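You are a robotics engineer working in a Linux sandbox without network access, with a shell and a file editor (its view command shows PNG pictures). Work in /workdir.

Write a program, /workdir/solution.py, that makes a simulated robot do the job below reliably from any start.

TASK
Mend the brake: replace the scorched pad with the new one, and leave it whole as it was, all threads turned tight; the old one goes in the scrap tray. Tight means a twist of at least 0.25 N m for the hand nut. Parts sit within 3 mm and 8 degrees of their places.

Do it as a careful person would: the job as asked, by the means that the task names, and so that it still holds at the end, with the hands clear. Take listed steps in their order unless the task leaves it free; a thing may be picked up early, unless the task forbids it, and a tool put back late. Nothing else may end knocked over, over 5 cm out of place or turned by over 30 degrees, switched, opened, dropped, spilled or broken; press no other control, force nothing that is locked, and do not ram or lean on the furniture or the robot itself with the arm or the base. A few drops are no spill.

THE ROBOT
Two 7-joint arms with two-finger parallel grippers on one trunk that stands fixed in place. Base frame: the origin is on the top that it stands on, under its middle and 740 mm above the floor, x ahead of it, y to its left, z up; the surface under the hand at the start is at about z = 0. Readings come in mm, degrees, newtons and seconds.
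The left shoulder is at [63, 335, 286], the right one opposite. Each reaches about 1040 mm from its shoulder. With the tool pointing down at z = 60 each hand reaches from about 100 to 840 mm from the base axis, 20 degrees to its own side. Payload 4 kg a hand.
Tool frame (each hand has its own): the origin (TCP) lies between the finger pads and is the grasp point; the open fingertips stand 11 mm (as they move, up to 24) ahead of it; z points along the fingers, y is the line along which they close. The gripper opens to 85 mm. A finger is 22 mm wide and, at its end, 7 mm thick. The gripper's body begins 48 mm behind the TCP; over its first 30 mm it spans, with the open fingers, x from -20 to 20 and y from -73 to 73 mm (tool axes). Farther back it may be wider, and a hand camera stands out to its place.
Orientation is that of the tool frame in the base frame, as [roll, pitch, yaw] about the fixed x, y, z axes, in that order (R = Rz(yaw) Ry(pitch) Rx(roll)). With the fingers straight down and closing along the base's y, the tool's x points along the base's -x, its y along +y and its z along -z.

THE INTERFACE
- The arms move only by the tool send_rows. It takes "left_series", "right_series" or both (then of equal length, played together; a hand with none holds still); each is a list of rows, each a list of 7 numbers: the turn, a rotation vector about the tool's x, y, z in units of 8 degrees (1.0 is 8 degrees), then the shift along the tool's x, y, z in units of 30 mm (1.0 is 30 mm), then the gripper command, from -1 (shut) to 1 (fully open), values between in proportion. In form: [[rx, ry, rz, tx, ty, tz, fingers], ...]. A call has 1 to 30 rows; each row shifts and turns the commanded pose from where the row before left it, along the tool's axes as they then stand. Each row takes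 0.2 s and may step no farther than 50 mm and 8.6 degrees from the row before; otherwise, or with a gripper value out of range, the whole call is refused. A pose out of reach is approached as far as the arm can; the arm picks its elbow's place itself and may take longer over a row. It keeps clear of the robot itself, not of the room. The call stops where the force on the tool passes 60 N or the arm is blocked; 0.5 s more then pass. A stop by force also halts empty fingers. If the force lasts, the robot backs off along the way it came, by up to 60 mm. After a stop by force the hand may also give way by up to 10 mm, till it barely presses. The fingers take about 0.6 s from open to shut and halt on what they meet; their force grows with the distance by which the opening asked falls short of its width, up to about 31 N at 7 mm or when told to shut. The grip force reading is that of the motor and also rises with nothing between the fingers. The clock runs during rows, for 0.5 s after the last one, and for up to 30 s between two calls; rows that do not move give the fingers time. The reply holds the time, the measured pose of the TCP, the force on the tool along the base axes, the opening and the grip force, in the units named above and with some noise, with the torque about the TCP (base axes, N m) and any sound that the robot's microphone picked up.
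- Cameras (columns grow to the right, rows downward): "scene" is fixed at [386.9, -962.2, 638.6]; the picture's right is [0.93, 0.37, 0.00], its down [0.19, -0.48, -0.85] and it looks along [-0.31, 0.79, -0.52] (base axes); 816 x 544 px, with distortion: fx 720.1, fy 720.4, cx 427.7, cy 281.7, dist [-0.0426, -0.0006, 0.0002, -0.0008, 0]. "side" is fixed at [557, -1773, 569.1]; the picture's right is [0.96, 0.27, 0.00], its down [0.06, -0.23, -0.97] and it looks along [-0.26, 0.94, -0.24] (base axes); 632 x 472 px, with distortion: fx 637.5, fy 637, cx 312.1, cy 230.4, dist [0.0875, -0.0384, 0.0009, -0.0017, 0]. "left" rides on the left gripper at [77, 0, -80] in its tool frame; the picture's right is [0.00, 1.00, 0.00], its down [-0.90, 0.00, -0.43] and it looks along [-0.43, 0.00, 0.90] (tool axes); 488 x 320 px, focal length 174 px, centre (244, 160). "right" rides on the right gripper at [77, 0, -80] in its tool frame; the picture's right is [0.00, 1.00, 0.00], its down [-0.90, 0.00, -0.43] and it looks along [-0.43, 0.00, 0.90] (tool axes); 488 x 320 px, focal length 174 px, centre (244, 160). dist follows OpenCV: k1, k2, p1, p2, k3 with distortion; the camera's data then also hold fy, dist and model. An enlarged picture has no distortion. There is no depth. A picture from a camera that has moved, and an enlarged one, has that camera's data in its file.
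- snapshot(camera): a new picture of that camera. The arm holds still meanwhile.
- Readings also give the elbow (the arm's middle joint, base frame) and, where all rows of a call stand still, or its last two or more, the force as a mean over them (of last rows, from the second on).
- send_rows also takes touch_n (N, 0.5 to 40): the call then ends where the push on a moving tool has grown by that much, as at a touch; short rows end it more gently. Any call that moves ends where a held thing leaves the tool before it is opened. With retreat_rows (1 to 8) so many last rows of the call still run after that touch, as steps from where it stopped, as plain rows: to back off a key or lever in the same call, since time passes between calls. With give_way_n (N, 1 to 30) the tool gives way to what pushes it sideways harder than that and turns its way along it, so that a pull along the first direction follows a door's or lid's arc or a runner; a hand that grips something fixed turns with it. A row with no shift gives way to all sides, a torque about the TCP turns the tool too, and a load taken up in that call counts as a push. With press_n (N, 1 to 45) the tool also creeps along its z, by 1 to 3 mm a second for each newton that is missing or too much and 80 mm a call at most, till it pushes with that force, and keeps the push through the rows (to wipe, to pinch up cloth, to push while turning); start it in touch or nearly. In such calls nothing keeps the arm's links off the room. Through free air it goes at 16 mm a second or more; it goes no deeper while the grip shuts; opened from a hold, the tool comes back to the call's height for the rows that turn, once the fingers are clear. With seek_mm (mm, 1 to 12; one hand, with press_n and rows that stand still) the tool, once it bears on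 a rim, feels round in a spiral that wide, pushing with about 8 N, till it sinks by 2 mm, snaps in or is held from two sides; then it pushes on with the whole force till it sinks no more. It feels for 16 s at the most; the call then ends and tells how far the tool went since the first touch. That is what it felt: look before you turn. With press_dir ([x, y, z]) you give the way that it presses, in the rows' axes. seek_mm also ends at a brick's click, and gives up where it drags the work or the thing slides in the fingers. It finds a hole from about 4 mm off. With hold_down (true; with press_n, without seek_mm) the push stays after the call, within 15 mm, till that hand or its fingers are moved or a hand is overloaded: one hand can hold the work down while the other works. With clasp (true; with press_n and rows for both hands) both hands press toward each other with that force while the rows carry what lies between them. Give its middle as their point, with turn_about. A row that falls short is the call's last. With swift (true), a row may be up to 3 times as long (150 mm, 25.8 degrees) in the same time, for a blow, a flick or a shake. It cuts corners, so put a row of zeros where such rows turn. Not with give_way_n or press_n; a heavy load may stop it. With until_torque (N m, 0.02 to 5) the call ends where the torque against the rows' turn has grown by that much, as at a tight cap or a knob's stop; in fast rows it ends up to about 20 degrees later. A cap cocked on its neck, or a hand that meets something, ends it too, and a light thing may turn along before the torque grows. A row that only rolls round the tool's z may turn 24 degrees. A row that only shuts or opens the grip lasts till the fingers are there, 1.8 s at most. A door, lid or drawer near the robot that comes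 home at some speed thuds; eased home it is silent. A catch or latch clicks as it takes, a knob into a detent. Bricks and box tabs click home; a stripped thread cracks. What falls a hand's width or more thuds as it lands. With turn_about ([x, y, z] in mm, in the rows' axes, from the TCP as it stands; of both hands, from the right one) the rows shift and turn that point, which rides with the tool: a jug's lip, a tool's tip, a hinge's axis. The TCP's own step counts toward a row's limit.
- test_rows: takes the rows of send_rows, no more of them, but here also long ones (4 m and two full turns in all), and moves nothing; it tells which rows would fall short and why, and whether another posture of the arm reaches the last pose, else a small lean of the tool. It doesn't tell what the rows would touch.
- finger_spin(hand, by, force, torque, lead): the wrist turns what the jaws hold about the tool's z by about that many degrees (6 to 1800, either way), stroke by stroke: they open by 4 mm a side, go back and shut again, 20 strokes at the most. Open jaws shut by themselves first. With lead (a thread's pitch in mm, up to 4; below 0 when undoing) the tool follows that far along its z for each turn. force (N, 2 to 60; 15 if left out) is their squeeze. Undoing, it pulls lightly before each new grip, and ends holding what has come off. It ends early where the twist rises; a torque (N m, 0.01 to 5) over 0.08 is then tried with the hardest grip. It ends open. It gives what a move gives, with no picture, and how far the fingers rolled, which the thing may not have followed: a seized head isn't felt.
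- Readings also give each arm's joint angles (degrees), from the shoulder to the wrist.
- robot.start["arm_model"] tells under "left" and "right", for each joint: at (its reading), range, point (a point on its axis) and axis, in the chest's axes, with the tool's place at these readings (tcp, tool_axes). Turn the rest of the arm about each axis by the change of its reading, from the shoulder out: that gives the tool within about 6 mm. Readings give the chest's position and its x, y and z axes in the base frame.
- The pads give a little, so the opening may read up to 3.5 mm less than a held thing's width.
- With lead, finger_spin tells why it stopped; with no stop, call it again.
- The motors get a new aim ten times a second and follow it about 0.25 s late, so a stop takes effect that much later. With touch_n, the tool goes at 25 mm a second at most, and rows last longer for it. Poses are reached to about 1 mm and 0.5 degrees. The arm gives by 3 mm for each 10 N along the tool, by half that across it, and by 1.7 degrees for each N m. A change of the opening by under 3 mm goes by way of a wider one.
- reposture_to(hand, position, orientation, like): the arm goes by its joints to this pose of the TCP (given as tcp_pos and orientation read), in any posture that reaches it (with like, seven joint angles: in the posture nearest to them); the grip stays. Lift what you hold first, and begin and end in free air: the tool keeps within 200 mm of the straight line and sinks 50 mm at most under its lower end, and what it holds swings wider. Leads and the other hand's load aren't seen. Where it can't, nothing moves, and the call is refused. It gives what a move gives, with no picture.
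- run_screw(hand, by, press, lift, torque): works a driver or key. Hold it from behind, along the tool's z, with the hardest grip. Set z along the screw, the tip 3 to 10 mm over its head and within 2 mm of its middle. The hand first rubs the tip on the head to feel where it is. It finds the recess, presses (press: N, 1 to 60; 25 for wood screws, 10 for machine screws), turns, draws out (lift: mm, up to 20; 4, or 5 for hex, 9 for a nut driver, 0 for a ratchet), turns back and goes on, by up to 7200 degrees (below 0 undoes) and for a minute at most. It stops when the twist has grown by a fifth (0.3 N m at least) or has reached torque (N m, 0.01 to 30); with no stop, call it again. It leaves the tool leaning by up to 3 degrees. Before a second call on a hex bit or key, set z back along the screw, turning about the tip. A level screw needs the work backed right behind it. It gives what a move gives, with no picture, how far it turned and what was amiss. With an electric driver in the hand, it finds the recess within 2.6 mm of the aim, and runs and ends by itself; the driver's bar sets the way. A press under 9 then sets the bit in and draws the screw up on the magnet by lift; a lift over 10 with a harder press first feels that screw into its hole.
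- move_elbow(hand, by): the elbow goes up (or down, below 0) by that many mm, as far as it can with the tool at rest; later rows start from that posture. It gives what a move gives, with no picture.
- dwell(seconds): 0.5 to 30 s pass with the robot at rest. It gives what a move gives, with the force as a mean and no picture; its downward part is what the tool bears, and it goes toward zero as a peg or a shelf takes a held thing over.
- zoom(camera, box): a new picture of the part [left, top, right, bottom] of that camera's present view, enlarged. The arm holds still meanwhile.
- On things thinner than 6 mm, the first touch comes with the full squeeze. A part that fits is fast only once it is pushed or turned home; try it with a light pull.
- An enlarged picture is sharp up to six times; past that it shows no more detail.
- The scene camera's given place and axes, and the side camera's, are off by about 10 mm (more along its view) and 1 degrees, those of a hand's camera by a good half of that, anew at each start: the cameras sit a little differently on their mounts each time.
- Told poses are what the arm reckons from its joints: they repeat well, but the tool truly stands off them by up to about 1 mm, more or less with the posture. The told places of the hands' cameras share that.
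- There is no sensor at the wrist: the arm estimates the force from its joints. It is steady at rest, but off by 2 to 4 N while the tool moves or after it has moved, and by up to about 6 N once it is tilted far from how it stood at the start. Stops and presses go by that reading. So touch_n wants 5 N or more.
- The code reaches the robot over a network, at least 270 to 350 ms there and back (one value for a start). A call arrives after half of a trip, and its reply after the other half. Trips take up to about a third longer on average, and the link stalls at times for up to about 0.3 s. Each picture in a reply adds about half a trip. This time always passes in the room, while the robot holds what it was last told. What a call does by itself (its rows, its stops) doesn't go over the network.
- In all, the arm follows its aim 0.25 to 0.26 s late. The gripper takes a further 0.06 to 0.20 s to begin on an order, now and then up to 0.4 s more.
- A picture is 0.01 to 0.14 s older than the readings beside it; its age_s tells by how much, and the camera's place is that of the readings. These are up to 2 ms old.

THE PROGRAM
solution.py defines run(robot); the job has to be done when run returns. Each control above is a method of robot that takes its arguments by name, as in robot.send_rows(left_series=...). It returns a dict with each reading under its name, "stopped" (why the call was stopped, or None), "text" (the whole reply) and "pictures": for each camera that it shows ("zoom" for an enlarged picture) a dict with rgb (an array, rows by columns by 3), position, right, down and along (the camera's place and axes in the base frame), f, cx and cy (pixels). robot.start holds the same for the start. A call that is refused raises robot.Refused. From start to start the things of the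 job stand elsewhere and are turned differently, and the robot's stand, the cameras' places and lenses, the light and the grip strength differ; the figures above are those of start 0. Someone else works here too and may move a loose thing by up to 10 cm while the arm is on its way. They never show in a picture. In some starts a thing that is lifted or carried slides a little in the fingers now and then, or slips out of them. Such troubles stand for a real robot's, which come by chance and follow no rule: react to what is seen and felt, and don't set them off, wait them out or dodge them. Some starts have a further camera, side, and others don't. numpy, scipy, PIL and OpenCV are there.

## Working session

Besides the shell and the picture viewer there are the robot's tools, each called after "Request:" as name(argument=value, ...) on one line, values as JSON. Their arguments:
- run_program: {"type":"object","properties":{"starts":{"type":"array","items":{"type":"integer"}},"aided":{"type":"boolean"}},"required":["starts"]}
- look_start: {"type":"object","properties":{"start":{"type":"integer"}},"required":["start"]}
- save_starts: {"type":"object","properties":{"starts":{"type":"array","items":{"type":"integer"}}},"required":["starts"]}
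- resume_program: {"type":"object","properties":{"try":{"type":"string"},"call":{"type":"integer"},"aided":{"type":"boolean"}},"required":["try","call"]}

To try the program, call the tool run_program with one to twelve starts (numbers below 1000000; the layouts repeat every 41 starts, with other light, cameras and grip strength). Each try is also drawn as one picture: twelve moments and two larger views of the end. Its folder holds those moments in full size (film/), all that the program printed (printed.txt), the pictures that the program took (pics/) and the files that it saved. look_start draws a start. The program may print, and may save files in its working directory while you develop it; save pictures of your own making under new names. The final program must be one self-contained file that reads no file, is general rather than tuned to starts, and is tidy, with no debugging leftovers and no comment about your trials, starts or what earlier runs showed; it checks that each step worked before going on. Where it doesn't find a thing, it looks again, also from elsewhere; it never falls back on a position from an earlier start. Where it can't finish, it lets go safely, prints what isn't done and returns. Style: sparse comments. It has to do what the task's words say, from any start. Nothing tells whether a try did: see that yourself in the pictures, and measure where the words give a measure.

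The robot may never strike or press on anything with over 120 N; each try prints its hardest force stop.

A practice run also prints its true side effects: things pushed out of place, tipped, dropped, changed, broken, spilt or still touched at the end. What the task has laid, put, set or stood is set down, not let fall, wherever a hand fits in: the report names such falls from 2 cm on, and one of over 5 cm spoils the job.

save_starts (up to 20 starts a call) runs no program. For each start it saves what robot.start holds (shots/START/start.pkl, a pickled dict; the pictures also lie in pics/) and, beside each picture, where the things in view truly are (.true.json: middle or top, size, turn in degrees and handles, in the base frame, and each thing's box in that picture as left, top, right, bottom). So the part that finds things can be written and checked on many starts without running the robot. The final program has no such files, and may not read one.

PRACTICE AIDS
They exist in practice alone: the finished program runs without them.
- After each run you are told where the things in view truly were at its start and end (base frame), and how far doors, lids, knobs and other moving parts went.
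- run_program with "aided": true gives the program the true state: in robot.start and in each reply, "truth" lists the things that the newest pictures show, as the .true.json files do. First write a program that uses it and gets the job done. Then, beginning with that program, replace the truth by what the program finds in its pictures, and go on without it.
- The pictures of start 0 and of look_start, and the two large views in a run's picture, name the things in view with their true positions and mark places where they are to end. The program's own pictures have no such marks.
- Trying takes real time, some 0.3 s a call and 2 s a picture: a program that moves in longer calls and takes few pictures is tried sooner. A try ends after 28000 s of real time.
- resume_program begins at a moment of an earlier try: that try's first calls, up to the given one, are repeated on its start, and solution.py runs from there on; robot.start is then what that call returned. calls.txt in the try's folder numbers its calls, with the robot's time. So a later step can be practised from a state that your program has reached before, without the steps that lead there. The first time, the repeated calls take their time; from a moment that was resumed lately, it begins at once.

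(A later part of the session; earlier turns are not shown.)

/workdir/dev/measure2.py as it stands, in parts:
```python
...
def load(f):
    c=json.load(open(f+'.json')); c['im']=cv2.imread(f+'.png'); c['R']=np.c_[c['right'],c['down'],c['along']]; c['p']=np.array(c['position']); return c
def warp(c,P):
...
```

View /workdir/pics/t.png

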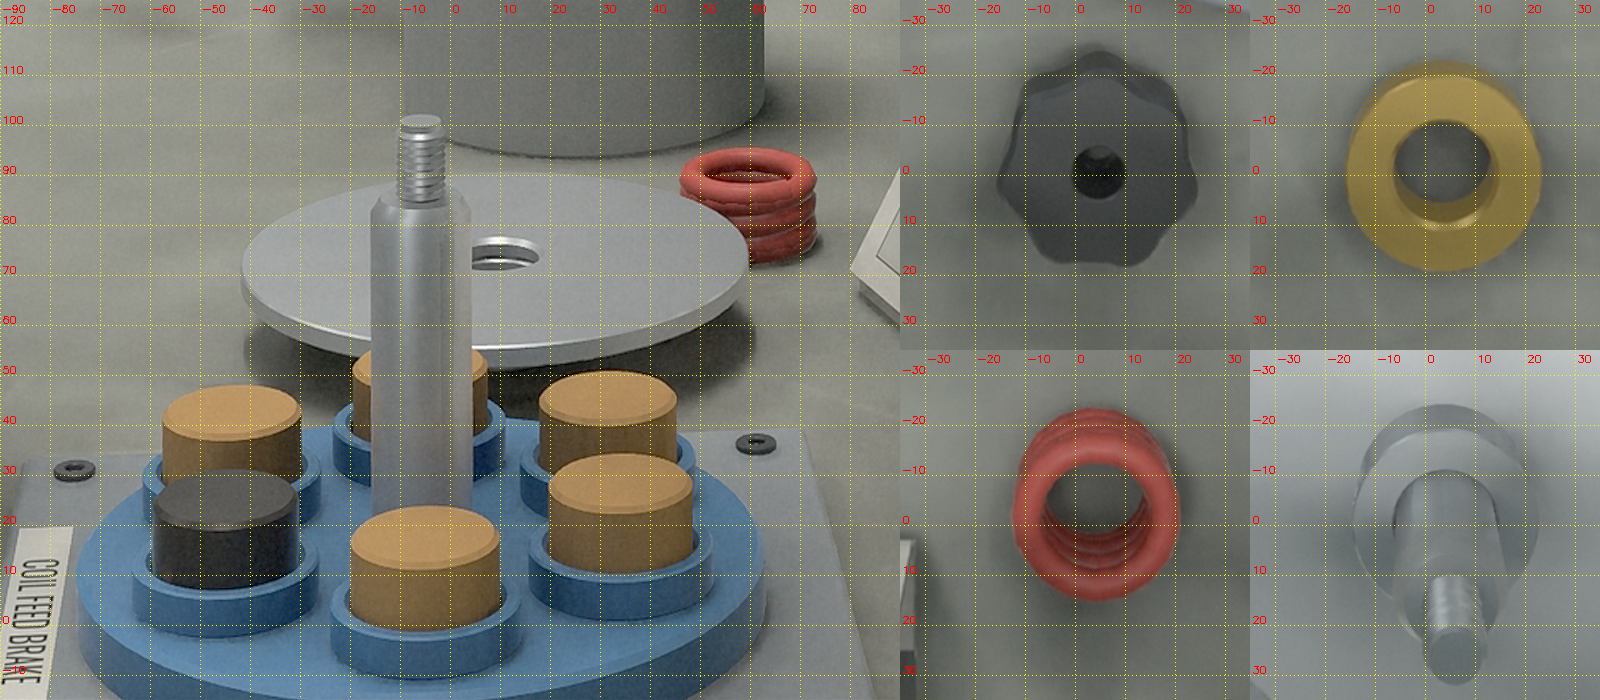

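```bash
cd /workdir; mkdir -p src; cat > src/a_model.py <<'E'
"""Replace the scorched pad of the coil feed brake.

Lengths are in mm, angles in degrees. A tool pose is [x, y, z, heading, lean]:
the heading is where the hand's camera stands, the lean is about the closing line.
"""
from dataclasses import dataclass

import cv2
import numpy as np
from scipy import ndimage
from scipy.optimize import least_squares
from scipy.spatial import ConvexHull
from scipy.spatial.transform import Rotation

UP = np.array([0.0, 0.0, 1.0])
OPEN = 85.0


class Trouble(Exception):
    """A step did not work."""


# ---------------------------------------------------------------- the things

@dataclass(frozen=True)
class Part:
    name: str
    colour: str
    barrels: tuple      # (radius, bottom, top), from the lowest up
    bore: float
    width: float        # between the shut fingers
    tips: float         # height of the fingertips when it is gripped
    seat: float         # height of its underside in the brake
    lobes: int = 0

    @property
    def radius(self):
        return max(b[0] for b in self.barrels)

    @property
    def height(self):
        return self.barrels[-1][2]


NUT = Part("hand nut", "black", ((14.0, 0, 4), (20.0, 4, 17.5)), 5.3, 41.5, 2.5, 93.0, lobes=7)
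COLLAR = Part("thrust collar", "brass", ((19.6, 0.5, 9.5),), 10.7, 38.5, 1.5, 83.0)
SPRING = Part("brake spring", "red", ((17.2, 2, 18),), 10.8, 33.5, 3.0, 63.0)
PLATE = Part("pressure plate", "steel", ((60.0, 0, 5), (18.3, 5, 21)), 10.7, 36.5, 7.0, 42.0)
OLD_PAD = Part("scorched pad", "black", ((14.0, 0.5, 19.5),), 0.0, 28.0, 10.0, 22.0)
NEW_PAD = Part("new pad", "orange", ((14.0, 0.5, 19.5),), 0.0, 28.0, 10.0, 22.0)
STACK = (PLATE, SPRING, COLLAR, NUT)

BASE_HALF, BASE_TOP = 85.0, 10.0
DISC = (68.5, 10.0, 21.5)
SHAFT = ((10.0, 22.0, 89.0), (5.0, 89.0, 107.5))
POCKET_RING = 44.0
PITCH = 1.5
TRAY_HALF, TRAY_RIM, TRAY_FLOOR = (60.0, 50.0), 30.0, 4.0
LEAFLET_HALF, LEAFLET_FOOT, LEAFLET_RIDGE, LEAFLET_TOP = 210.0, 96.5, 37.5, 265.0


# ---------------------------------------------------------------- geometry

def wrap(angle):
    return (angle + 180.0) % 360.0 - 180.0


def bearing(v):
    v = np.asarray(v, float)
    return np.degrees(np.arctan2(v[..., 1], v[..., 0]))


def level(angle):
    a = np.radians(angle)
    return np.stack([np.cos(a), np.sin(a), np.zeros_like(a)], -1)


def at(xy, z=0.0):
    return np.array([xy[0], xy[1], z], float)


def turned(angle):
    return np.stack([level(angle), level(np.asarray(angle) + 90.0), level(angle) * 0 + UP], -1)


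def tool_axes(heading, lean):
    out, t = level(heading), np.radians(lean)[..., None]
    x = np.cos(t) * out + np.sin(t) * UP
    z = np.sin(t) * out - np.cos(t) * UP
    return np.stack([x, np.cross(z, x), z], -1)


def tip_ahead(opening):
    """How far the fingertips stand ahead of the TCP."""
    return np.sqrt(57.1 ** 2 - (opening / 2 - 5.3) ** 2) - 32.3


def grid(*axes):
    return np.stack(np.meshgrid(*axes, indexing="ij"), -1).reshape(-1, len(axes))


def span(half, step):
    n = int(round(half / step))
    return np.arange(-n, n + 1) * float(step)


def circle(radius, z, n=24):
    return radius * level(np.arange(n) * 360.0 / n) + z * UP


def outline(corners, n):
    """Points along the sides of a polygon, and the sides' directions."""
    a = np.array(corners, float)
    side = np.roll(a, -1, 0) - a
    points = a[:, None] + np.linspace(0.08, 0.92, n)[None, :, None] * side[:, None]
    return points.reshape(-1, 3), np.repeat(side / np.linalg.norm(side, axis=1)[:, None], n, 0)


def rectangle(half, z):
    return [(sx * half[0], sy * half[1], z) for sx, sy in ((-1, -1), (1, -1), (1, 1), (-1, 1))]


LEAFLET_FACE = np.array([(-LEAFLET_HALF, -LEAFLET_FOOT, 0), (LEAFLET_HALF, -LEAFLET_FOOT, 0),
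                         (LEAFLET_HALF, LEAFLET_RIDGE, LEAFLET_TOP),
                         (-LEAFLET_HALF, LEAFLET_RIDGE, LEAFLET_TOP)])


def on_bench(place):
    """Axes and origin of a thing that stands at [x, y, yaw]."""
    return turned(place[2]), at(place)


def in_base(points, place):
    axes, origin = on_bench(place)
    return np.asarray(points, float) @ axes.T + origin

E
cat > src/b_vision.py <<'E'

# ---------------------------------------------------------------- pictures

HUES = {"red": (3, 11), "orange": (29, 9), "brass": (44, 9), "blue": (208, 20)}


class View:
    """One picture. A hand's pictures share its `mount`, the correction of the camera's place."""

    def __init__(self, picture, mount=None, fingers=None):
        self.rgb = np.asarray(picture["rgb"], np.float32) / 255
        self.size = np.array(self.rgb.shape[1::-1])
        self.told_at = np.array(picture["position"], float)
        self.told_axes = np.array([picture[k] for k in ("right", "down", "along")], float).T
        self.f = np.array([picture["f"], picture.get("fy", picture["f"])], float)
        self.centre = np.array([picture["cx"], picture["cy"]], float) - 0.5
        self.dist = picture.get("dist")
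        self.fixed = mount is None
        self.mount = np.zeros(6) if mount is None else mount
        self.tone = cv2.GaussianBlur(np.log(self.rgb + 0.06), (0, 0), 0.9)
        self.free = np.ones(self.rgb.shape[:2], np.float32)
        self.maps = {}
        for solid in fingers or ():
            self.hide(solid)

    def camera(self, mount=None):
        m = self.mount if mount is None else mount
        return (self.told_at + self.told_axes @ m[:3],
                self.told_axes @ Rotation.from_rotvec(m[3:], degrees=True).as_matrix())

    def project(self, points, mount=None):
        eye, axes = self.camera(mount)
        d = (points - eye) @ axes
        xy = d[..., :2] / np.maximum(d[..., 2:], 1.0)
        if self.dist is not None:
            r2 = np.minimum((xy ** 2).sum(-1, keepdims=True), 1.5)
            xy = xy * (1 + self.dist[0] * r2 + self.dist[1] * r2 ** 2)
        return np.clip(xy * self.f + self.centre, -9e3, 9e3)

    def scale(self, point):
        eye, axes = self.camera()
        return self.f[0] / max((point - eye) @ axes[:, 2], 30.0)

    def cover(self, solid):
        mask = np.zeros(self.free.shape, np.uint8)
        hull = cv2.convexHull(np.round(self.project(solid)).astype(np.int32))
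        return cv2.fillConvexPoly(mask, hull, 1) > 0

    def hide(self, solid):
        self.free[self.cover(solid)] = 0

    @staticmethod
    def read(image, uv):
        flat = uv.reshape(-1, 2).astype(np.float32)
        padded = np.resize(flat, (len(flat) // 1024 + 1, 1024, 2))
        got = cv2.remap(image, padded, None, cv2.INTER_LINEAR)
        return got.reshape(-1, *image.shape[2:])[:len(flat)].reshape(*uv.shape[:-1], *image.shape[2:])

    def tint(self, colour):
        """How much each pixel is of this colour, from 0 to 1."""
        if colour not in self.maps:
            rgb = cv2.GaussianBlur(self.rgb, (0, 0), 0.7)
            top = rgb.max(2)
            dull = (top - rgb.min(2) < 0.3 * top) & (top > 0.15) & (self.free > 0)
            grey = np.median(rgb[dull], 0) if dull.sum() > 500 else np.full(3, 0.4)
            hue, sat, val = cv2.split(cv2.cvtColor((rgb * (grey.mean() / grey) ** 0.5).astype(np.float32),
                                                   cv2.COLOR_RGB2HSV))
            val = val / grey.mean()
            if colour == "black":
                tint = np.clip((0.75 - val) / 0.2, 0, 1) * np.clip((0.6 - sat) / 0.15, 0, 1)
            elif colour == "steel":
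                tint = np.clip((val - 0.45) / 0.2, 0, 1) * np.clip((0.4 - sat) / 0.1, 0, 1)
            else:
                middle, half = HUES[colour]
                tint = (np.clip((half + 4 - abs(wrap(hue - middle))) / 6, 0, 1)
                        * np.clip((sat - 0.3) / 0.15, 0, 1) * np.clip((val - 0.1) / 0.1, 0, 1))
            self.maps[colour] = tint.astype(np.float32)
        return self.maps[colour] * self.free

    def shown(self, colour, points):
        """The share of this colour among the points in sight, and the share in sight."""
        uv = self.project(points)
        seen = self.read(self.free, uv).mean(-1)
        return self.read(self.tint(colour), uv).mean(-1) / np.maximum(seen, 0.3), seen

    def contour(self, points, tangents, blur):
        """How well edges run through the points, from 0 to 1."""
        key = round(float(blur), 1)
        if key not in self.maps:
            tone = cv2.GaussianBlur(self.tone, (0, 0), key)
            gx, gy = (cv2.Sobel(tone, -1, *d, scale=np.hypot(key, 1.2) / 8) for d in ((1, 0), (0, 1)))
            self.maps[key] = np.dstack([(gx * gx).sum(2), (gx * gy).sum(2), (gy * gy).sum(2)])
        uv = self.project(points)
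        t = self.project(points + tangents) - uv
        t /= np.linalg.norm(t, axis=-1, keepdims=True) + 1e-6
        xx, xy, yy = np.moveaxis(self.read(self.maps[key], uv), -1, 0)
        across = xx * t[..., 1] ** 2 - 2 * xy * t[..., 0] * t[..., 1] + yy * t[..., 0] ** 2
        match = np.maximum(2 * across - xx - yy, 0) / (xx + yy + 1e-6)
        strength = np.sqrt(xx + yy)
        free = self.read(self.free, uv)
        return (match ** 2 * strength / (strength + 0.08) * free).sum(-1) / np.maximum(
            free.sum(-1), 0.6 * free.shape[-1])


class Body:
    """The edges of a thing that is made of upright barrels and straight lines."""

    def __init__(self, barrels=(), bores=(), lines=()):
        self.barrels = [(*b, 0.0, 0.0, 0)[:6] for b in barrels]
        points, tangents = [p for p, _ in lines], [t for _, t in lines]
        rims = [(r, z, x, y, lobes) for r, z0, z1, x, y, lobes in self.barrels for z in (z0, z1)]
        for r, z, x, y, lobes in rims + [(r, z, 0.0, 0.0, 0) for r, z in bores]:
            n = int(20 + r * 1.6)
            wave = 1.0 * np.cos(lobes * np.arange(n) * 2 * np.pi / n) if lobes else np.zeros(n)
            ring = circle(1.0, 0.0, n) * (r + wave)[:, None] + [x, y, z]
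            along = np.roll(ring, -1, 0) - np.roll(ring, 1, 0)
            points.append(ring)
            tangents.append(along / np.linalg.norm(along, axis=1)[:, None])
        self.points, self.tangents = np.vstack(points), np.vstack(tangents)

    def in_sight(self, points, eye):
        ray = eye - points
        rise = np.where(abs(ray[:, 2]) < 1e-3, 1e-3, ray[:, 2])
        seen = np.ones(len(points), bool)
        for r, z0, z1, x, y, lobes in self.barrels:
            t0, t1 = np.sort([(z - points[:, 2]) / rise for z in (z0 + 0.3, z1 - 0.3)], 0).clip(0, 1)
            off = points[:, :2] - [x, y]
            t = np.clip(-(off * ray[:, :2]).sum(1) / ((ray[:, :2] ** 2).sum(1) + 1e-6), t0, t1)
            miss = np.linalg.norm(off + t[:, None] * ray[:, :2], axis=1)
            seen &= (t1 <= t0) | (miss > r - (1.3 if lobes else 0.2))
        return seen

    def edges(self, view, axes, origin):
        """The edges that the view can see, in the body's own frame."""
        eye = (view.camera()[0] - origin) @ axes
        points, tangents = [self.points], [self.tangents]
        for r, z0, z1, x, y, lobes in self.barrels:
            away = np.hypot(eye[0] - x, eye[1] - y)
            if z1 - z0 > 8 and away > 1.5 * r and not lobes:
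                for sign in (-1, 1):
                    foot = r * level(bearing(eye[:2] - [x, y]) + sign * np.degrees(np.arccos(r / away)))
                    heights = np.arange(z0 + 2, z1 - 1, 3.0)
                    points.append(foot + [x, y, 0] + heights[:, None] * UP)
                    tangents.append(np.tile(UP, (len(heights), 1)))
        points, tangents = np.vstack(points), np.vstack(tangents)
        seen = self.in_sight(points, eye)
        return points[seen], tangents[seen]


def barrels_of(part, lift=0.0):
    return [(r, z0 + lift, z1 + lift, 0.0, 0.0, part.lobes if r == part.radius else 0)
            for r, z0, z1 in part.barrels]


def body_of(part):
    bores = [(part.bore, z) for z in (part.barrels[0][1], part.height)] if part.bore else []
    return Body(barrels_of(part), bores)


BASE_EDGES = outline(rectangle((BASE_HALF, BASE_HALF), BASE_TOP - 0.5), 22)
WHOLE_BRAKE = Body([DISC] + [b[:5] + (0,) for part in STACK for b in barrels_of(part, part.seat)],
                   [(NUT.bore, NUT.seat + NUT.height)], [BASE_EDGES])
POCKETS = circle(POCKET_RING, 0.0, 6)
OPEN_BRAKE = Body([DISC, *SHAFT] + [(NEW_PAD.radius, 30.0, NEW_PAD.seat + NEW_PAD.height, x, y, 0)
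                                    for x, y, _ in POCKETS])
TRAY = Body(lines=[outline(rectangle(TRAY_HALF, TRAY_RIM), 16)])
LEAFLET = Body(lines=[outline(LEAFLET_FACE, 40)])


def trace(view, body, axes, origin, reach):
    """Pairs the body's edge points with the picture's edges up to `reach` pixels off."""
    points, tangents = body.edges(view, axes, origin)
    uv = view.project(points @ axes.T + origin)
    t = view.project((points + tangents) @ axes.T + origin) - uv
    normal = t[:, ::-1] * [1, -1] / (np.linalg.norm(t, axis=1, keepdims=True) + 1e-9)
    steps = span(reach + 1.5, 0.5)
    comb = uv[:, None] + steps[None, :, None] * normal[:, None]
    keep = view.read(view.free, comb).min(1) > 0.9
    points, uv, normal, comb = points[keep], uv[keep], normal[keep], comb[keep]
    profile = view.read(view.tone, comb)
    slope, steps = np.linalg.norm(profile[:, 4:] - profile[:, :-4], axis=2), steps[2:-2]
    a, b, c = slope[:, :-2], slope[:, 1:-1], slope[:, 2:]
    peak = np.where((b >= a) & (b > c), b / (b + 0.15), 0) * np.exp(-(steps[1:-1] / reach) ** 2)
    rows, best = np.arange(len(uv)), peak.argmax(1)
    a, b, c = a[rows, best], b[rows, best], c[rows, best]
    off = steps[1:-1][best] + np.clip(0.25 * (a - c) / np.minimum(a - 2 * b + c, -1e-6), -0.5, 0.5)
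    weight = np.where((peak[rows, best] > 0) & (b > 0.03), b / (b + 0.1), 0)
    return points, uv + off[:, None] * normal, normal, weight


def misfit(view, pairs, axes, origin, mount=None):
    points, target, normal, weight = pairs
    return ((view.project(points @ axes.T + origin, mount) - target) * normal).sum(1) * weight


def fit(views, body, pose_of, guess, sigma, reaches=(7, 4, 2.5, 2.5)):
    """Fits the numbers that `pose_of` turns into the body's pose; gives them and the share of edges met."""
    x = guess = np.array(guess, float)
    for reach in reaches:
        traced = [(view, trace(view, body, *pose_of(x), reach)) for view in views]

        def residuals(numbers):
            pose = pose_of(numbers)
            return np.concatenate([misfit(view, pairs, *pose) for view, pairs in traced]
                                  + [(numbers - guess) / sigma * 0.5])
        x = least_squares(residuals, x, loss="cauchy", f_scale=reach / 5, max_nfev=20).x
    weight = np.concatenate([pairs[3] for _, pairs in traced])
    met = (weight > 0) & (abs(residuals(x)[:len(weight)]) < 1.3 * weight)
    return x, met.sum() / max(len(met), 30)


def match(view, body, pose_of, guesses, step):
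    """Scores many guesses at once. They must differ little in how the view sees the body."""
    axes, origin = pose_of(guesses[len(guesses) // 2])
    points, tangents = body.edges(view, axes, origin)
    blur = np.clip(0.5 * step * view.scale(origin), 0.8, 6)
    thin = max(len(points) // 120, 1)
    axes, origin = (np.array(a) for a in zip(*map(pose_of, guesses)))
    turn = axes.transpose(0, 2, 1)
    return view.contour(points[::thin] @ turn + origin[:, None], tangents[::thin] @ turn, blur)


def align(view, body, place, half, step, yaws=(0.0,)):
    """Finds a body that stands on the bench near [x, y, yaw]."""
    guesses = grid(span(half, step), span(half, step), yaws) + place
    best = guesses[match(view, body, on_bench, guesses, step).argmax()]
    return fit([view], body, on_bench, best, np.array([10, 10, 10]))


def calibrate(views, place, brake_known):
    """Solves for the camera's mount, and for the brake's place unless known, from views of the brake."""
    def loose(x):
        return turned(x[2]), at(x, x[3])

    traced = []
    for view in views:
        guesses = grid(span(18, 3), span(18, 3), [0.0], span(10, 5)) + [*place, 0]
        best = guesses[match(view, WHOLE_BRAKE, loose, guesses, 3).argmax()]
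        best, met = fit([view], WHOLE_BRAKE, loose, best, np.full(4, 10.0))
        if met > 0.35:
            traced.append((view, trace(view, WHOLE_BRAKE, *loose(best), 2.5)))
    if len(traced) < (1 if brake_known else 2):
        return None
    mount = views[0].mount
    guess = np.r_[np.zeros(6), place]
    sigma = np.r_[4, 4, 6, 0.4, 0.4, 0.4, [0.3, 0.3, 0.1] if brake_known else [20, 20, 5]]

    def residuals(x):
        pose = on_bench(x[6:])
        errors = [misfit(view, pairs, *pose, x[:6]) for view, pairs in traced]
        return np.concatenate([0.3 * e / np.sqrt(1 + abs(e) / softness) for e in errors] + [(x - guess) / sigma])

    x = guess
    for softness in (20.0, 1.0, 0.5):
        x = least_squares(residuals, x).x
        mount[:] = x[:6]
        traced = [(view, trace(view, WHOLE_BRAKE, *on_bench(x[6:]), 2.5 + 0.1 * softness)) for view, _ in traced]
    return x[6:]


# ---------------------------------------------------------------- finding things

def patch(radius, z):
    return np.vstack([circle(radius, z, 8), circle(radius / 2, z, 4)])


def brake_look(view, spots):
    def share(colour, points):
        return view.shown(colour, spots[:, None] + points)[0]
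    blue = share("blue", circle(66, 19, 24)) - share("blue", np.vstack([circle(100, 5, 12), circle(25, 47, 6)]))
    stack = sum(share(part.colour, circle(part.radius * 0.8, part.seat + part.height / 2, 6)) for part in STACK[1:])
    return np.maximum(blue, 0) * (1 + stack) / 2


def tray_look(view, spots):
    inside = view.shown("red", spots[:, None] + patch(42, 20))[0]
    return np.maximum(inside - view.shown("red", spots[:, None] + circle(92, 20, 12))[0], 0) ** 2


def part_look(part):
    def look(view, spots):
        ring = circle((part.radius + part.bore) / 2, part.height * 0.8, 10)
        inside = view.shown(part.colour, spots[:, None] + ring)[0]
        around = view.shown(part.colour, spots[:, None] + circle(part.radius + 22, part.height / 2, 12))[0]
        return np.maximum(inside - 2 * around, 0)
    return look


def vote(views, look, allowed=None, count=1):
    """Bench places where the views, each within its own error, agree on a thing; the best first."""
    step = 6
    xs, ys = np.arange(-300.0, 760, step), span(800, step)
    spots = np.c_[grid(xs, ys), np.zeros(len(xs) * len(ys))]
    total = np.zeros((len(xs), len(ys)))
    for view in views:
        score = look(view, spots).reshape(total.shape)
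        slack, trust = (13, 0.6) if view.fixed else (5, 1.0)
        total += trust * (ndimage.maximum_filter(score, slack) + (0.05 if view.fixed else 0.3) * score)
    total = ndimage.gaussian_filter(total, 0.8).ravel()
    if allowed is not None:
        total *= allowed(spots)
    found = []
    while len(found) < count and total.max() > 0.12:
        spot = spots[total.argmax()]
        found.append(spot[:2])
        total[np.linalg.norm(spots - spot, axis=1) < 70] = 0
    return found


def find_leaflet(views, brake):
    """The leaflet's [x, y, yaw], by the step from its white face to what lies round it."""
    rim, along = outline(LEAFLET_FACE, 7)
    normal = np.cross(LEAFLET_FACE[1] - LEAFLET_FACE[0], LEAFLET_FACE[3] - LEAFLET_FACE[0])
    inward = np.cross(normal / np.linalg.norm(normal), along)

    def score(places, margin, some):
        turn = turned(places[:, 2]).transpose(0, 2, 1)
        origin = (places * [1, 1, 0])[:, None]
        total = np.zeros(len(places))
        for view in some:
            pale = np.log(cv2.GaussianBlur(cv2.dilate(view.rgb.min(2), np.ones((3, 3))), (0, 0), 1) + 0.06)
            white = np.percentile(pale, 97)
            inner, outer = (view.project((rim + s * margin * inward) @ turn + origin) for s in (1, -1))
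            seen = view.read(view.free, inner) * view.read(view.free, outer)
            face = view.read(pale, inner)
            step = np.clip(face - view.read(pale, outer), -0.15, 0.4)
            total += (seen * np.where(step > 0, step * np.clip((face - white + 0.5) / 0.3, 0, 1), step)).mean(1)
        return total

    places = grid(span(480, 24), span(480, 24), np.arange(0.0, 360, 7.5))
    facing = -(places[:, :2] * level(places[:, 2] + 90)[:, :2]).sum(1)
    places = places[facing < -130] + [*brake[:2], 0]
    coarse = np.concatenate([score(some, 26, views) for some in np.array_split(places, 8)])
    near = grid(span(16, 8), span(16, 8), span(4, 2))
    places = (places[np.argsort(-coarse)[:25], None] + near).reshape(-1, 3)
    best = places[score(places, 14, views).argmax()]
    close = [view for view in views if not view.fixed]
    places = best + grid(span(28, 4), span(28, 4), span(4, 1))
    best = places[(score(places, 7, close) + 0.3 * score(places, 12, views)).argmax()]
    return fit(close, LEAFLET, on_bench, best, np.array([5, 5, 2]), (3, 2))[0]

E
cat > dev/util.py <<'E'
import sys,json,glob,pickle,time,cv2,numpy as np
np.set_printoptions(precision=1,suppress=True,linewidth=200)
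src=''.join(open(f).read() for f in sorted(glob.glob('/workdir/src/[a-y]_*.py')))
open('/workdir/dev/sol.py','w').write(src)
from sol import *
def truth(s):
    T={}
    for f in sorted(glob.glob(f'/workdir/shots/{s}/pics/*.true.json')):
        for t in json.load(open(f))['things']:
            T[t['name']]=np.array([*t.get('centre',t.get('top'))[:2],t['yaw']])
    return T
def start(s): return pickle.load(open(f'/workdir/shots/{s}/start.pkl','rb'))
def pic(f):
    c=json.load(open(f+'.json')); c['rgb']=cv2.imread(f+'.png')[:,:,::-1]; return c
def tool_of(c):
    C=np.array([c['right'],c['down'],c['along']]).T; N=np.array([[0,1,0],[-.9027,0,-.4304],[-.4304,0,.9027]]).T
    R=C@N.T; return R,np.array(c['position'])-R@[77,0,-80]
def draw(v,body,axes,origin,im=None,col=(0,255,0),k=1):
    if im is None:
        im=(255*v.rgb[:,:,::-1]**.7*(0.6+0.4*v.free[...,None])).astype(np.uint8).copy(); im=cv2.resize(im,None,fx=k,fy=k)
    for u in v.project(body.edges(v,axes,origin)[0]@axes.T+origin): cv2.circle(im,(int((u[0]+.5)*k),int((u[1]+.5)*k)),1 if k>1 else 0,col,-1)
    return im
def tile(ims,cols,out='/workdir/pics/t.png',k=1):
    h=max(i.shape[0] for i in ims); w=max(i.shape[1] for i in ims)
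    ims=[np.pad(i,((0,h-i.shape[0]),(0,w-i.shape[1]),(0,0))) for i in ims]
    while len(ims)%cols: ims.append(ims[0]*0)
    im=np.vstack([np.hstack(ims[i:i+cols]) for i in range(0,len(ims),cols)])
    cv2.imwrite(out,cv2.resize(im,None,fx=k,fy=k,interpolation=cv2.INTER_AREA))
E
cat >> src/a_model.py <<'E'

def finger_solids(axes, tcp, opening, margin):
    """Corners of the convex pieces of the gripper that its own camera sees."""
    tip, y = tip_ahead(opening), opening / 2
    pieces = [grid([-38, 38], [-42, 42], [-70, -52]), grid([-20, 20], [-42, 42], [-70, -46])]
    for s in (-1, 1):
        pieces.append(grid([-11 - margin, 11 + margin], [s * (y - margin), s * (y + 15 + margin)],
                           [tip - 40, tip + margin]))
        pieces.append(np.vstack([grid([-20 - margin, 20 + margin], [s * y, s * (y + 28)], [tip - 34 + margin]),
                                 grid([-20 - margin, 20 + margin], [s * 5, s * 78], [-60])]))
    return [piece @ axes.T + tcp for piece in pieces]

E
cat > dev/t_coarse.py <<'E'
from util import *
for s in range(int(sys.argv[1]),int(sys.argv[2])):
    d=start(s); T=truth(s); V=[]; t0=time.time()
    for k,c in d['pictures'].items():
        V.append(View(c) if k in('scene','side') else View(c,np.zeros(6),finger_solids(*tool_of(c),85,6)))
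    b=vote(V,brake_look)[0]; t1=time.time()
    L=find_leaflet(V,b); t2=time.time()
    for v in V: v.hide(in_base(LEAFLET_FACE,L))
    tr=vote(V,tray_look); pd=vote(V,part_look(NEW_PAD),lambda p:np.linalg.norm(p[:,:2]-b,axis=1)>95,3)
    e=lambda a,n:round(float(np.linalg.norm(a[:2]-T[n][:2])))
    print(s,'brake',e(b,'hand nut'),'leaf',(e(L,'leaflet'),round(float(wrap(L[2]-T['leaflet'][2])),1)) if 'leaflet' in T else L,'tray',[e(t,'scrap tray') for t in tr],'pad',[e(p,'new pad') for p in pd],'%.1f %.1f %.1f'%(t1-t0,t2-t1,time.time()-t2))
E
cd dev; (python3 t_coarse.py 0 21 > /tmp/a.txt 2>&1 &  sleep 2; python3 t_coarse.py 21 41 > /tmp/b.txt 2>&1; wait); cat /tmp/a.txt /tmp/b.txt
```

```text
0 brake 12 leaf (10, -4.7) tray [8] pad [1, 269, 72] 1.7 1.2 0.8
1 brake 2 leaf (2, -0.1) tray [3] pad [4, 69, 259] 1.6 1.2 0.9
2 brake 2 leaf (11, 3.2) tray [6] pad [6, 192, 74] 1.5 1.2 0.8
3 brake 20 leaf [-454.  -128.    49.5] tray [19] pad [15, 508, 439] 1.5 1.1 0.9
4 brake 2 leaf (3, -0.3) tray [3] pad [3, 72, 68] 1.5 1.1 0.8
5 brake 7 leaf (12, 0.7) tray [29] pad [8, 65, 70] 1.5 1.1 0.8
6 brake 8 leaf (16, 0.3) tray [3] pad [14, 57, 371] 1.4 1.0 0.7
7 brake 11 leaf (5, 0.7) tray [9] pad [9, 68, 61] 1.3 1.0 0.7
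8 brake 7 leaf (7, 0.1) tray [8] pad [10, 329, 249] 1.3 1.0 0.7
9 brake 5 leaf (2, 1.5) tray [6] pad [5, 72, 364] 1.3 1.0 0.7
10 brake 6 leaf (4, -0.2) tray [19] pad [192, 41, 176] 1.3 1.0 0.7
11 brake 10 leaf (7, 0.1) tray [23] pad [12, 376, 260] 1.2 0.9 0.7
12 brake 13 leaf (9, 1.1) tray [13] pad [9, 65, 502] 1.2 0.9 0.7
13 brake 8 leaf (0, 0.5) tray [3] pad [18, 52, 68] 1.3 0.9 0.7
14 brake 17 leaf (15, -0.9) tray [27] pad [5, 293, 286] 1.2 0.9 0.7
15 brake 14 leaf (20, -2.0) tray [6] pad [5, 71, 77] 1.2 0.9 0.7
16 brake 0 leaf (5, -1.8) tray [6] pad [12, 225, 67] 1.2 0.9 0.6
17 brake 11 leaf [-128.  -276.    84.5] tray [12] pad [8, 73, 65] 1.1 0.9 0.7
18 brake 9 leaf (2, 0.9) tray [4] pad [6, 64, 420] 1.1 0.9 0.7
19 brake 14 leaf (2, -0.3) tray [17] pad [23, 109, 56] 1.2 0.9 0.7
20 brake 6 leaf [-204. -132.   88.] tray [17] pad [19, 416, 332] 1.2 0.9 0.7
21 brake 16 leaf (12, 1.0) tray [7] pad [15, 57, 169] 1.6 1.1 0.9
22 brake 6 leaf (10, -2.7) tray [9] pad [8, 67, 483] 1.5 1.2 0.8
23 brake 7 leaf (10, 1.8) tray [3] pad [4, 72, 221] 1.5 1.2 0.9
24 brake 13 leaf (13, -0.7) tray [15] pad [10, 402, 350] 1.5 1.2 0.9
25 brake 2 leaf (19, 0.2) tray [14] pad [5, 75, 520] 1.5 1.1 0.9
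26 brake 36 leaf [-232. -250.   70.] tray [29] pad [16, 404, 86] 1.5 1.1 0.8
27 brake 4 leaf (7, -0.2) tray [12] pad [6, 120, 80] 1.3 1.0 0.7
28 brake 5 leaf (12, -0.7) tray [35] pad [247, 339, 234] 1.3 1.0 0.7
29 brake 4 leaf (15, -0.3) tray [11] pad [9, 63, 311] 1.3 1.0 0.7
30 brake 3 leaf (13, -1.6) tray [16] pad [7, 226, 194] 1.2 1.0 0.7
31 brake 9 leaf (7, -0.7) tray [3] pad [10, 61, 72] 1.2 1.0 0.7
32 brake 5 leaf (8, 0.1) tray [14] pad [6, 176, 362] 1.2 0.9 0.7
33 brake 2 leaf (4, 0.2) tray [2] pad [2, 74, 71] 1.2 0.9 0.7
34 brake 9 leaf (8, 2.9) tray [8] pad [9, 431, 82] 1.2 0.9 0.7
35 brake 11 leaf (10, 0.2) tray [6] pad [21, 106, 258] 1.2 0.9 0.7
36 brake 2 leaf (9, 0.5) tray [3] pad [5, 403, 73] 1.2 0.9 0.7
37 brake 6 leaf (6, 2.5) tray [3] pad [8, 70, 78] 1.1 0.8 0.6
38 brake 2 leaf (10, -0.8) tray [11] pad [6, 355, 454] 1.1 0.9 0.7
39 brake 14 leaf [-190.  -26.   92.] tray [21] pad [19, 243, 361] 1.2 0.9 0.7
40 brake 16 leaf (20, -5.0) tray [2] pad [6, 67, 611] 1.2 0.9 0.7
```

```bash
cd /workdir; cat >> src/b_vision.py <<'E'

def spins(part):
    return np.arange(7) * 360.0 / part.lobes / 7 if part.lobes else np.zeros(1)


def measure_standing(view, part, near, half, floor=0.0):
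    """Where an upright part stands, within `half` of `near`; None if it is not there."""
    def pose_of(x):
        return turned(x[2]), at(x, floor)

    body = body_of(part)
    step = max(2.0, half / 14)
    guesses = grid(span(half, step), span(half, step), spins(part)[::2]) + at(near)
    score = match(view, body, pose_of, guesses, step)
    score *= 0.2 + view.shown(part.colour, (guesses * [1, 1, 0])[:, None] + face_of(part) + floor * UP)[0]
    best = guesses[score.argmax()]
    guesses = grid(span(step, 1), span(step, 1), spins(part)) + at(best)
    best = guesses[match(view, body, pose_of, guesses, 1).argmax()]
    best, met = fit([view], body, pose_of, best, np.full(3, 10.0), (5, 3, 2.5))
    share, seen = view.shown(part.colour, at(best, floor) + face_of(part))
    return (best[:2] if met > 0.5 and share > 0.6 and seen > 0.6 else None), best, met, share


def face_of(part):
    radius, _, top = max(part.barrels)
    return circle(0.35 * max(part.bore, radius / 2) + 0.6 * radius, top, 12)


def held_pose(x):
    """A held part's axes and origin in the tool frame, from [x, y, z of its gripped middle, lean, spin, height]."""
    axes = Rotation.from_euler("ZY", [0, x[3]], degrees=True).as_matrix() @ np.diag([1.0, -1, -1]) @ turned(x[4])
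    return axes, x[:3] - x[5] * axes[:, 2]


def measure_held(view, part, tool, expected):
    """How a part sits in the fingers: [x, y, z, lean] of its gripped middle, and the share of edges met."""
    middle = grip_middle(part)

    def pose_of(x):
        axes, origin = held_pose(np.r_[x, middle])
        return tool[0] @ axes, tool[0] @ origin + tool[1]

    body = body_of(part)
    best = np.r_[expected, 0.0]
    for xs, zs, leans, step in ((span(9, 1.5), span(9, 3), span(16, 8), 1.5), (span(2, 0.7), span(3, 1), span(6, 3), 0.7)):
        guesses = grid(xs, [0.0], zs, leans, spins(part)[::2 if step > 1 else 1]) + best * [1, 1, 1, 1, 0]
        change = ((guesses[:, :4] - expected) / [10, 10, 10, 20]) ** 2
        best = guesses[(match(view, body, pose_of, guesses, step) * (1 - 0.06 * change.sum(1))).argmax()]
    best, met = fit([view], body, pose_of, best, np.array([5, 1, 3, 4, 10.0]), (5, 3, 2.5))
    return best[:4], met, pose_of(best)


def grip_middle(part):
    return (part.tips + part.height) / 2
E
cat > dev/t_fine.py <<'E'
from util import *
for run in ('008_start4','008_start45'):
    d=f'/workdir/runs/{run}/pics/'; F=sorted(f[:-4] for f in glob.glob(d+'*zoom.png')); m=np.zeros(6); ims=[]
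    def V(f,w,mg=2):
        c=pic(f); return View(c,m,finger_solids(*tool_of(c),w,mg)),tool_of(c)
    t0=time.time(); vs=[V(f,85,8)[0] for f in F[:3]]+[V(glob.glob(d+'005_left.png')[0][:-4],85,8)[0]]
    b=calibrate(vs,np.array([216,-280,-43.]),False); print(b,m,time.time()-t0)
    ims.append(draw(vs[0],WHOLE_BRAKE,*on_bench(b)))
    i=3
    for part,w,xy in ((NUT,41,(345,-245)),(COLLAR,38.4,(400,-275)),(SPRING,33.4,(110,-60)),(PLATE,36,(95,-160))):
        if part is not NUT:
            v,t=V(F[i],w+16); i+=1; r=measure_standing(v,part,b[:2],8,part.seat); print(part.name,'in brake',r[1],'%.2f %.2f'%r[2:])
        for k in range(2 if part is NUT else 3):
            v,t=V(F[i],w); i+=1; t0=time.time()
            zt={NUT:24,COLLAR:24,SPRING:25.5,PLATE:30}[part]
            x,met,pose=measure_held(v,part,t,np.array([0,0,zt-grip_middle(part),0]))
            print('   held',x,'expect z',zt-grip_middle(part),'%.2f'%met,pose[1],'%.1fs'%(time.time()-t0))
            if k==1: ims.append(draw(v,body_of(part),*pose))
        v,t=V(F[i],w+16); i+=1; t0=time.time(); r=measure_standing(v,part,np.array(xy),28); print('   bench',r[0],r[1],'%.2f %.2f'%r[2:],'%.1fs'%(time.time()-t0))
        if part is not PLATE: ims.append(draw(v,body_of(part),*on_bench(r[1])))
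    v,t=V(F[i],85); r=align(v,OPEN_BRAKE,np.r_[b[:2],0],2,2,np.arange(0,60,3.)); print('open',r); ims.append(draw(v,OPEN_BRAKE,*on_bench(r[0])))
tile(ims,3)
E
cd dev; python3 t_fine.py
```

```text
[ 212.5 -283.7  -44.8] [-5.3  1.6  8.9 -0.1  0.2  0. ] 0.5081503391265869
   held [-4.5  0.4 17.2  2.2] expect z 14.0 0.68 [ 209.5 -287.   122.3] 0.3s
   held [-3.9  0.5 16.5  3.2] expect z 14.0 0.71 [ 347.2 -242.7    6.2] 0.2s
   bench [ 345.9 -245.2] [ 345.9 -245.2    9.2] 0.70 1.00 0.2s
thrust collar in brake [ 212.3 -283.5    0. ] 0.54 1.00
   held [ 1.4  0.2 15.7  0.1] expect z 18.5 0.71 [ 211.5 -284.2   85.8] 0.1s
   held [11.1 -0.5  3.5  0.3] expect z 18.5 0.58 [ 207.1 -293.8  140.6] 0.1s
   held [ 2.6  0.  13.3 -1.1] expect z 18.5 0.71 [ 400.4 -277.2   13.6] 0.1s
   bench [ 400.2 -276.8] [ 400.2 -276.8    0. ] 0.69 1.00 0.1s
brake spring in brake [ 212.6 -283.3    7.7] 0.56 0.83
   held [-1.4  0.5 14.3  0.3] expect z 15.0 0.55 [ 212.2 -282.1   64. ] 0.1s
   held [-3.   0.6 16.9 -4.2] expect z 15.0 0.70 [ 213.2 -280.6  123.6] 0.1s
   held [-2.2  0.5 15.5 -1.4] expect z 15.0 0.71 [110.4 -58.3   8.2] 0.1s
   bench [109.5 -59.9] [109.5 -59.9   0.2] 0.71 1.00 0.1s
pressure plate in brake [ 212.4 -283.5    0. ] 0.67 1.00
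   held [ 5.6 -0.4  7.6 -3.8] expect z 16.0 0.38 [ 209.9 -288.1   50.6] 0.1s
   held [ 2.   0.  12.5  1.5] expect z 16.0 0.66 [ 210.1 -285.6  129. ] 0.1s
   held [ 5.9 -0.9  7.5 -0.3] expect z 16.0 0.44 [ 172.9 -250.1  129.7] 0.1s
   bench None [  88.2 -183.3    3.4] 0.17 1.00 0.1s
open (array([ 212.5, -283.5,   15. ]), np.float64(0.7831325301204819))
[ 212.  -283.7  -45. ] [-4.6  0.3 -3.6  0.   0.2  0.1] 0.431812047958374
   held [-4.4  0.5 17.3  2.7] expect z 14.0 0.71 [ 209.4 -286.1  122.7] 0.2s
   held [-4.2  0.5 17.2  3.1] expect z 14.0 0.69 [ 346.1 -241.6    5. ] 0.2s
   bench [ 345.1 -245. ] [ 345.1 -245.    32.4] 0.70 1.00 0.2s
thrust collar in brake [ 211.9 -283.5    0. ] 0.59 1.00
   held [ 8.2 -0.1  7.4 -0.6] expect z 18.5 0.32 [ 207.7 -290.9   94.6] 0.1s
   held [ 8.8 -0.1  6.9 -4.5] expect z 18.5 0.33 [ 208.2 -290.7  136.7] 0.1s
   held [ 1.6  0.3 15.2 -0.1] expect z 18.5 0.73 [ 399.9 -276.5   11.1] 0.1s
   bench [ 401.  -275.5] [ 401.  -275.5   -0. ] 0.60 1.00 0.1s
brake spring in brake [ 212.  -282.5    8.2] 0.57 0.83
   held [-0.9  0.5 14.2  1.6] expect z 15.0 0.67 [ 212.2 -283.5   63.8] 0.1s
   held [-1.8  0.7 16.1 -4.1] expect z 15.0 0.71 [ 213.1 -280.8  124.1] 0.1s
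   held [-0.6  0.4 14.5 -0.8] expect z 15.0 0.67 [110.6 -60.9   8.9] 0.1s
   bench [109.  -60.7] [109.  -60.7  -4.3] 0.72 1.00 0.1s
pressure plate in brake [ 211.8 -283.3    0. ] 0.62 1.00
   held [5.7 0.  7.8 0.1] expect z 16.0 0.47 [ 209.8 -288.8   49.9] 0.1s
   held [ 1.9  0.4 13.3 -1.8] expect z 16.0 0.58 [ 211.9 -284.5  127.7] 0.1s
   held [ 1.5  0.6 13.2 -0.9] expect z 16.0 0.91 [ 186.7 -258.5  127.7] 0.1s
   bench None [ 106.1 -150.8   -4.2] 0.30 1.00 0.1s
open (array([ 211.9, -283.5,   15. ]), np.float64(0.8222222222222222))
```

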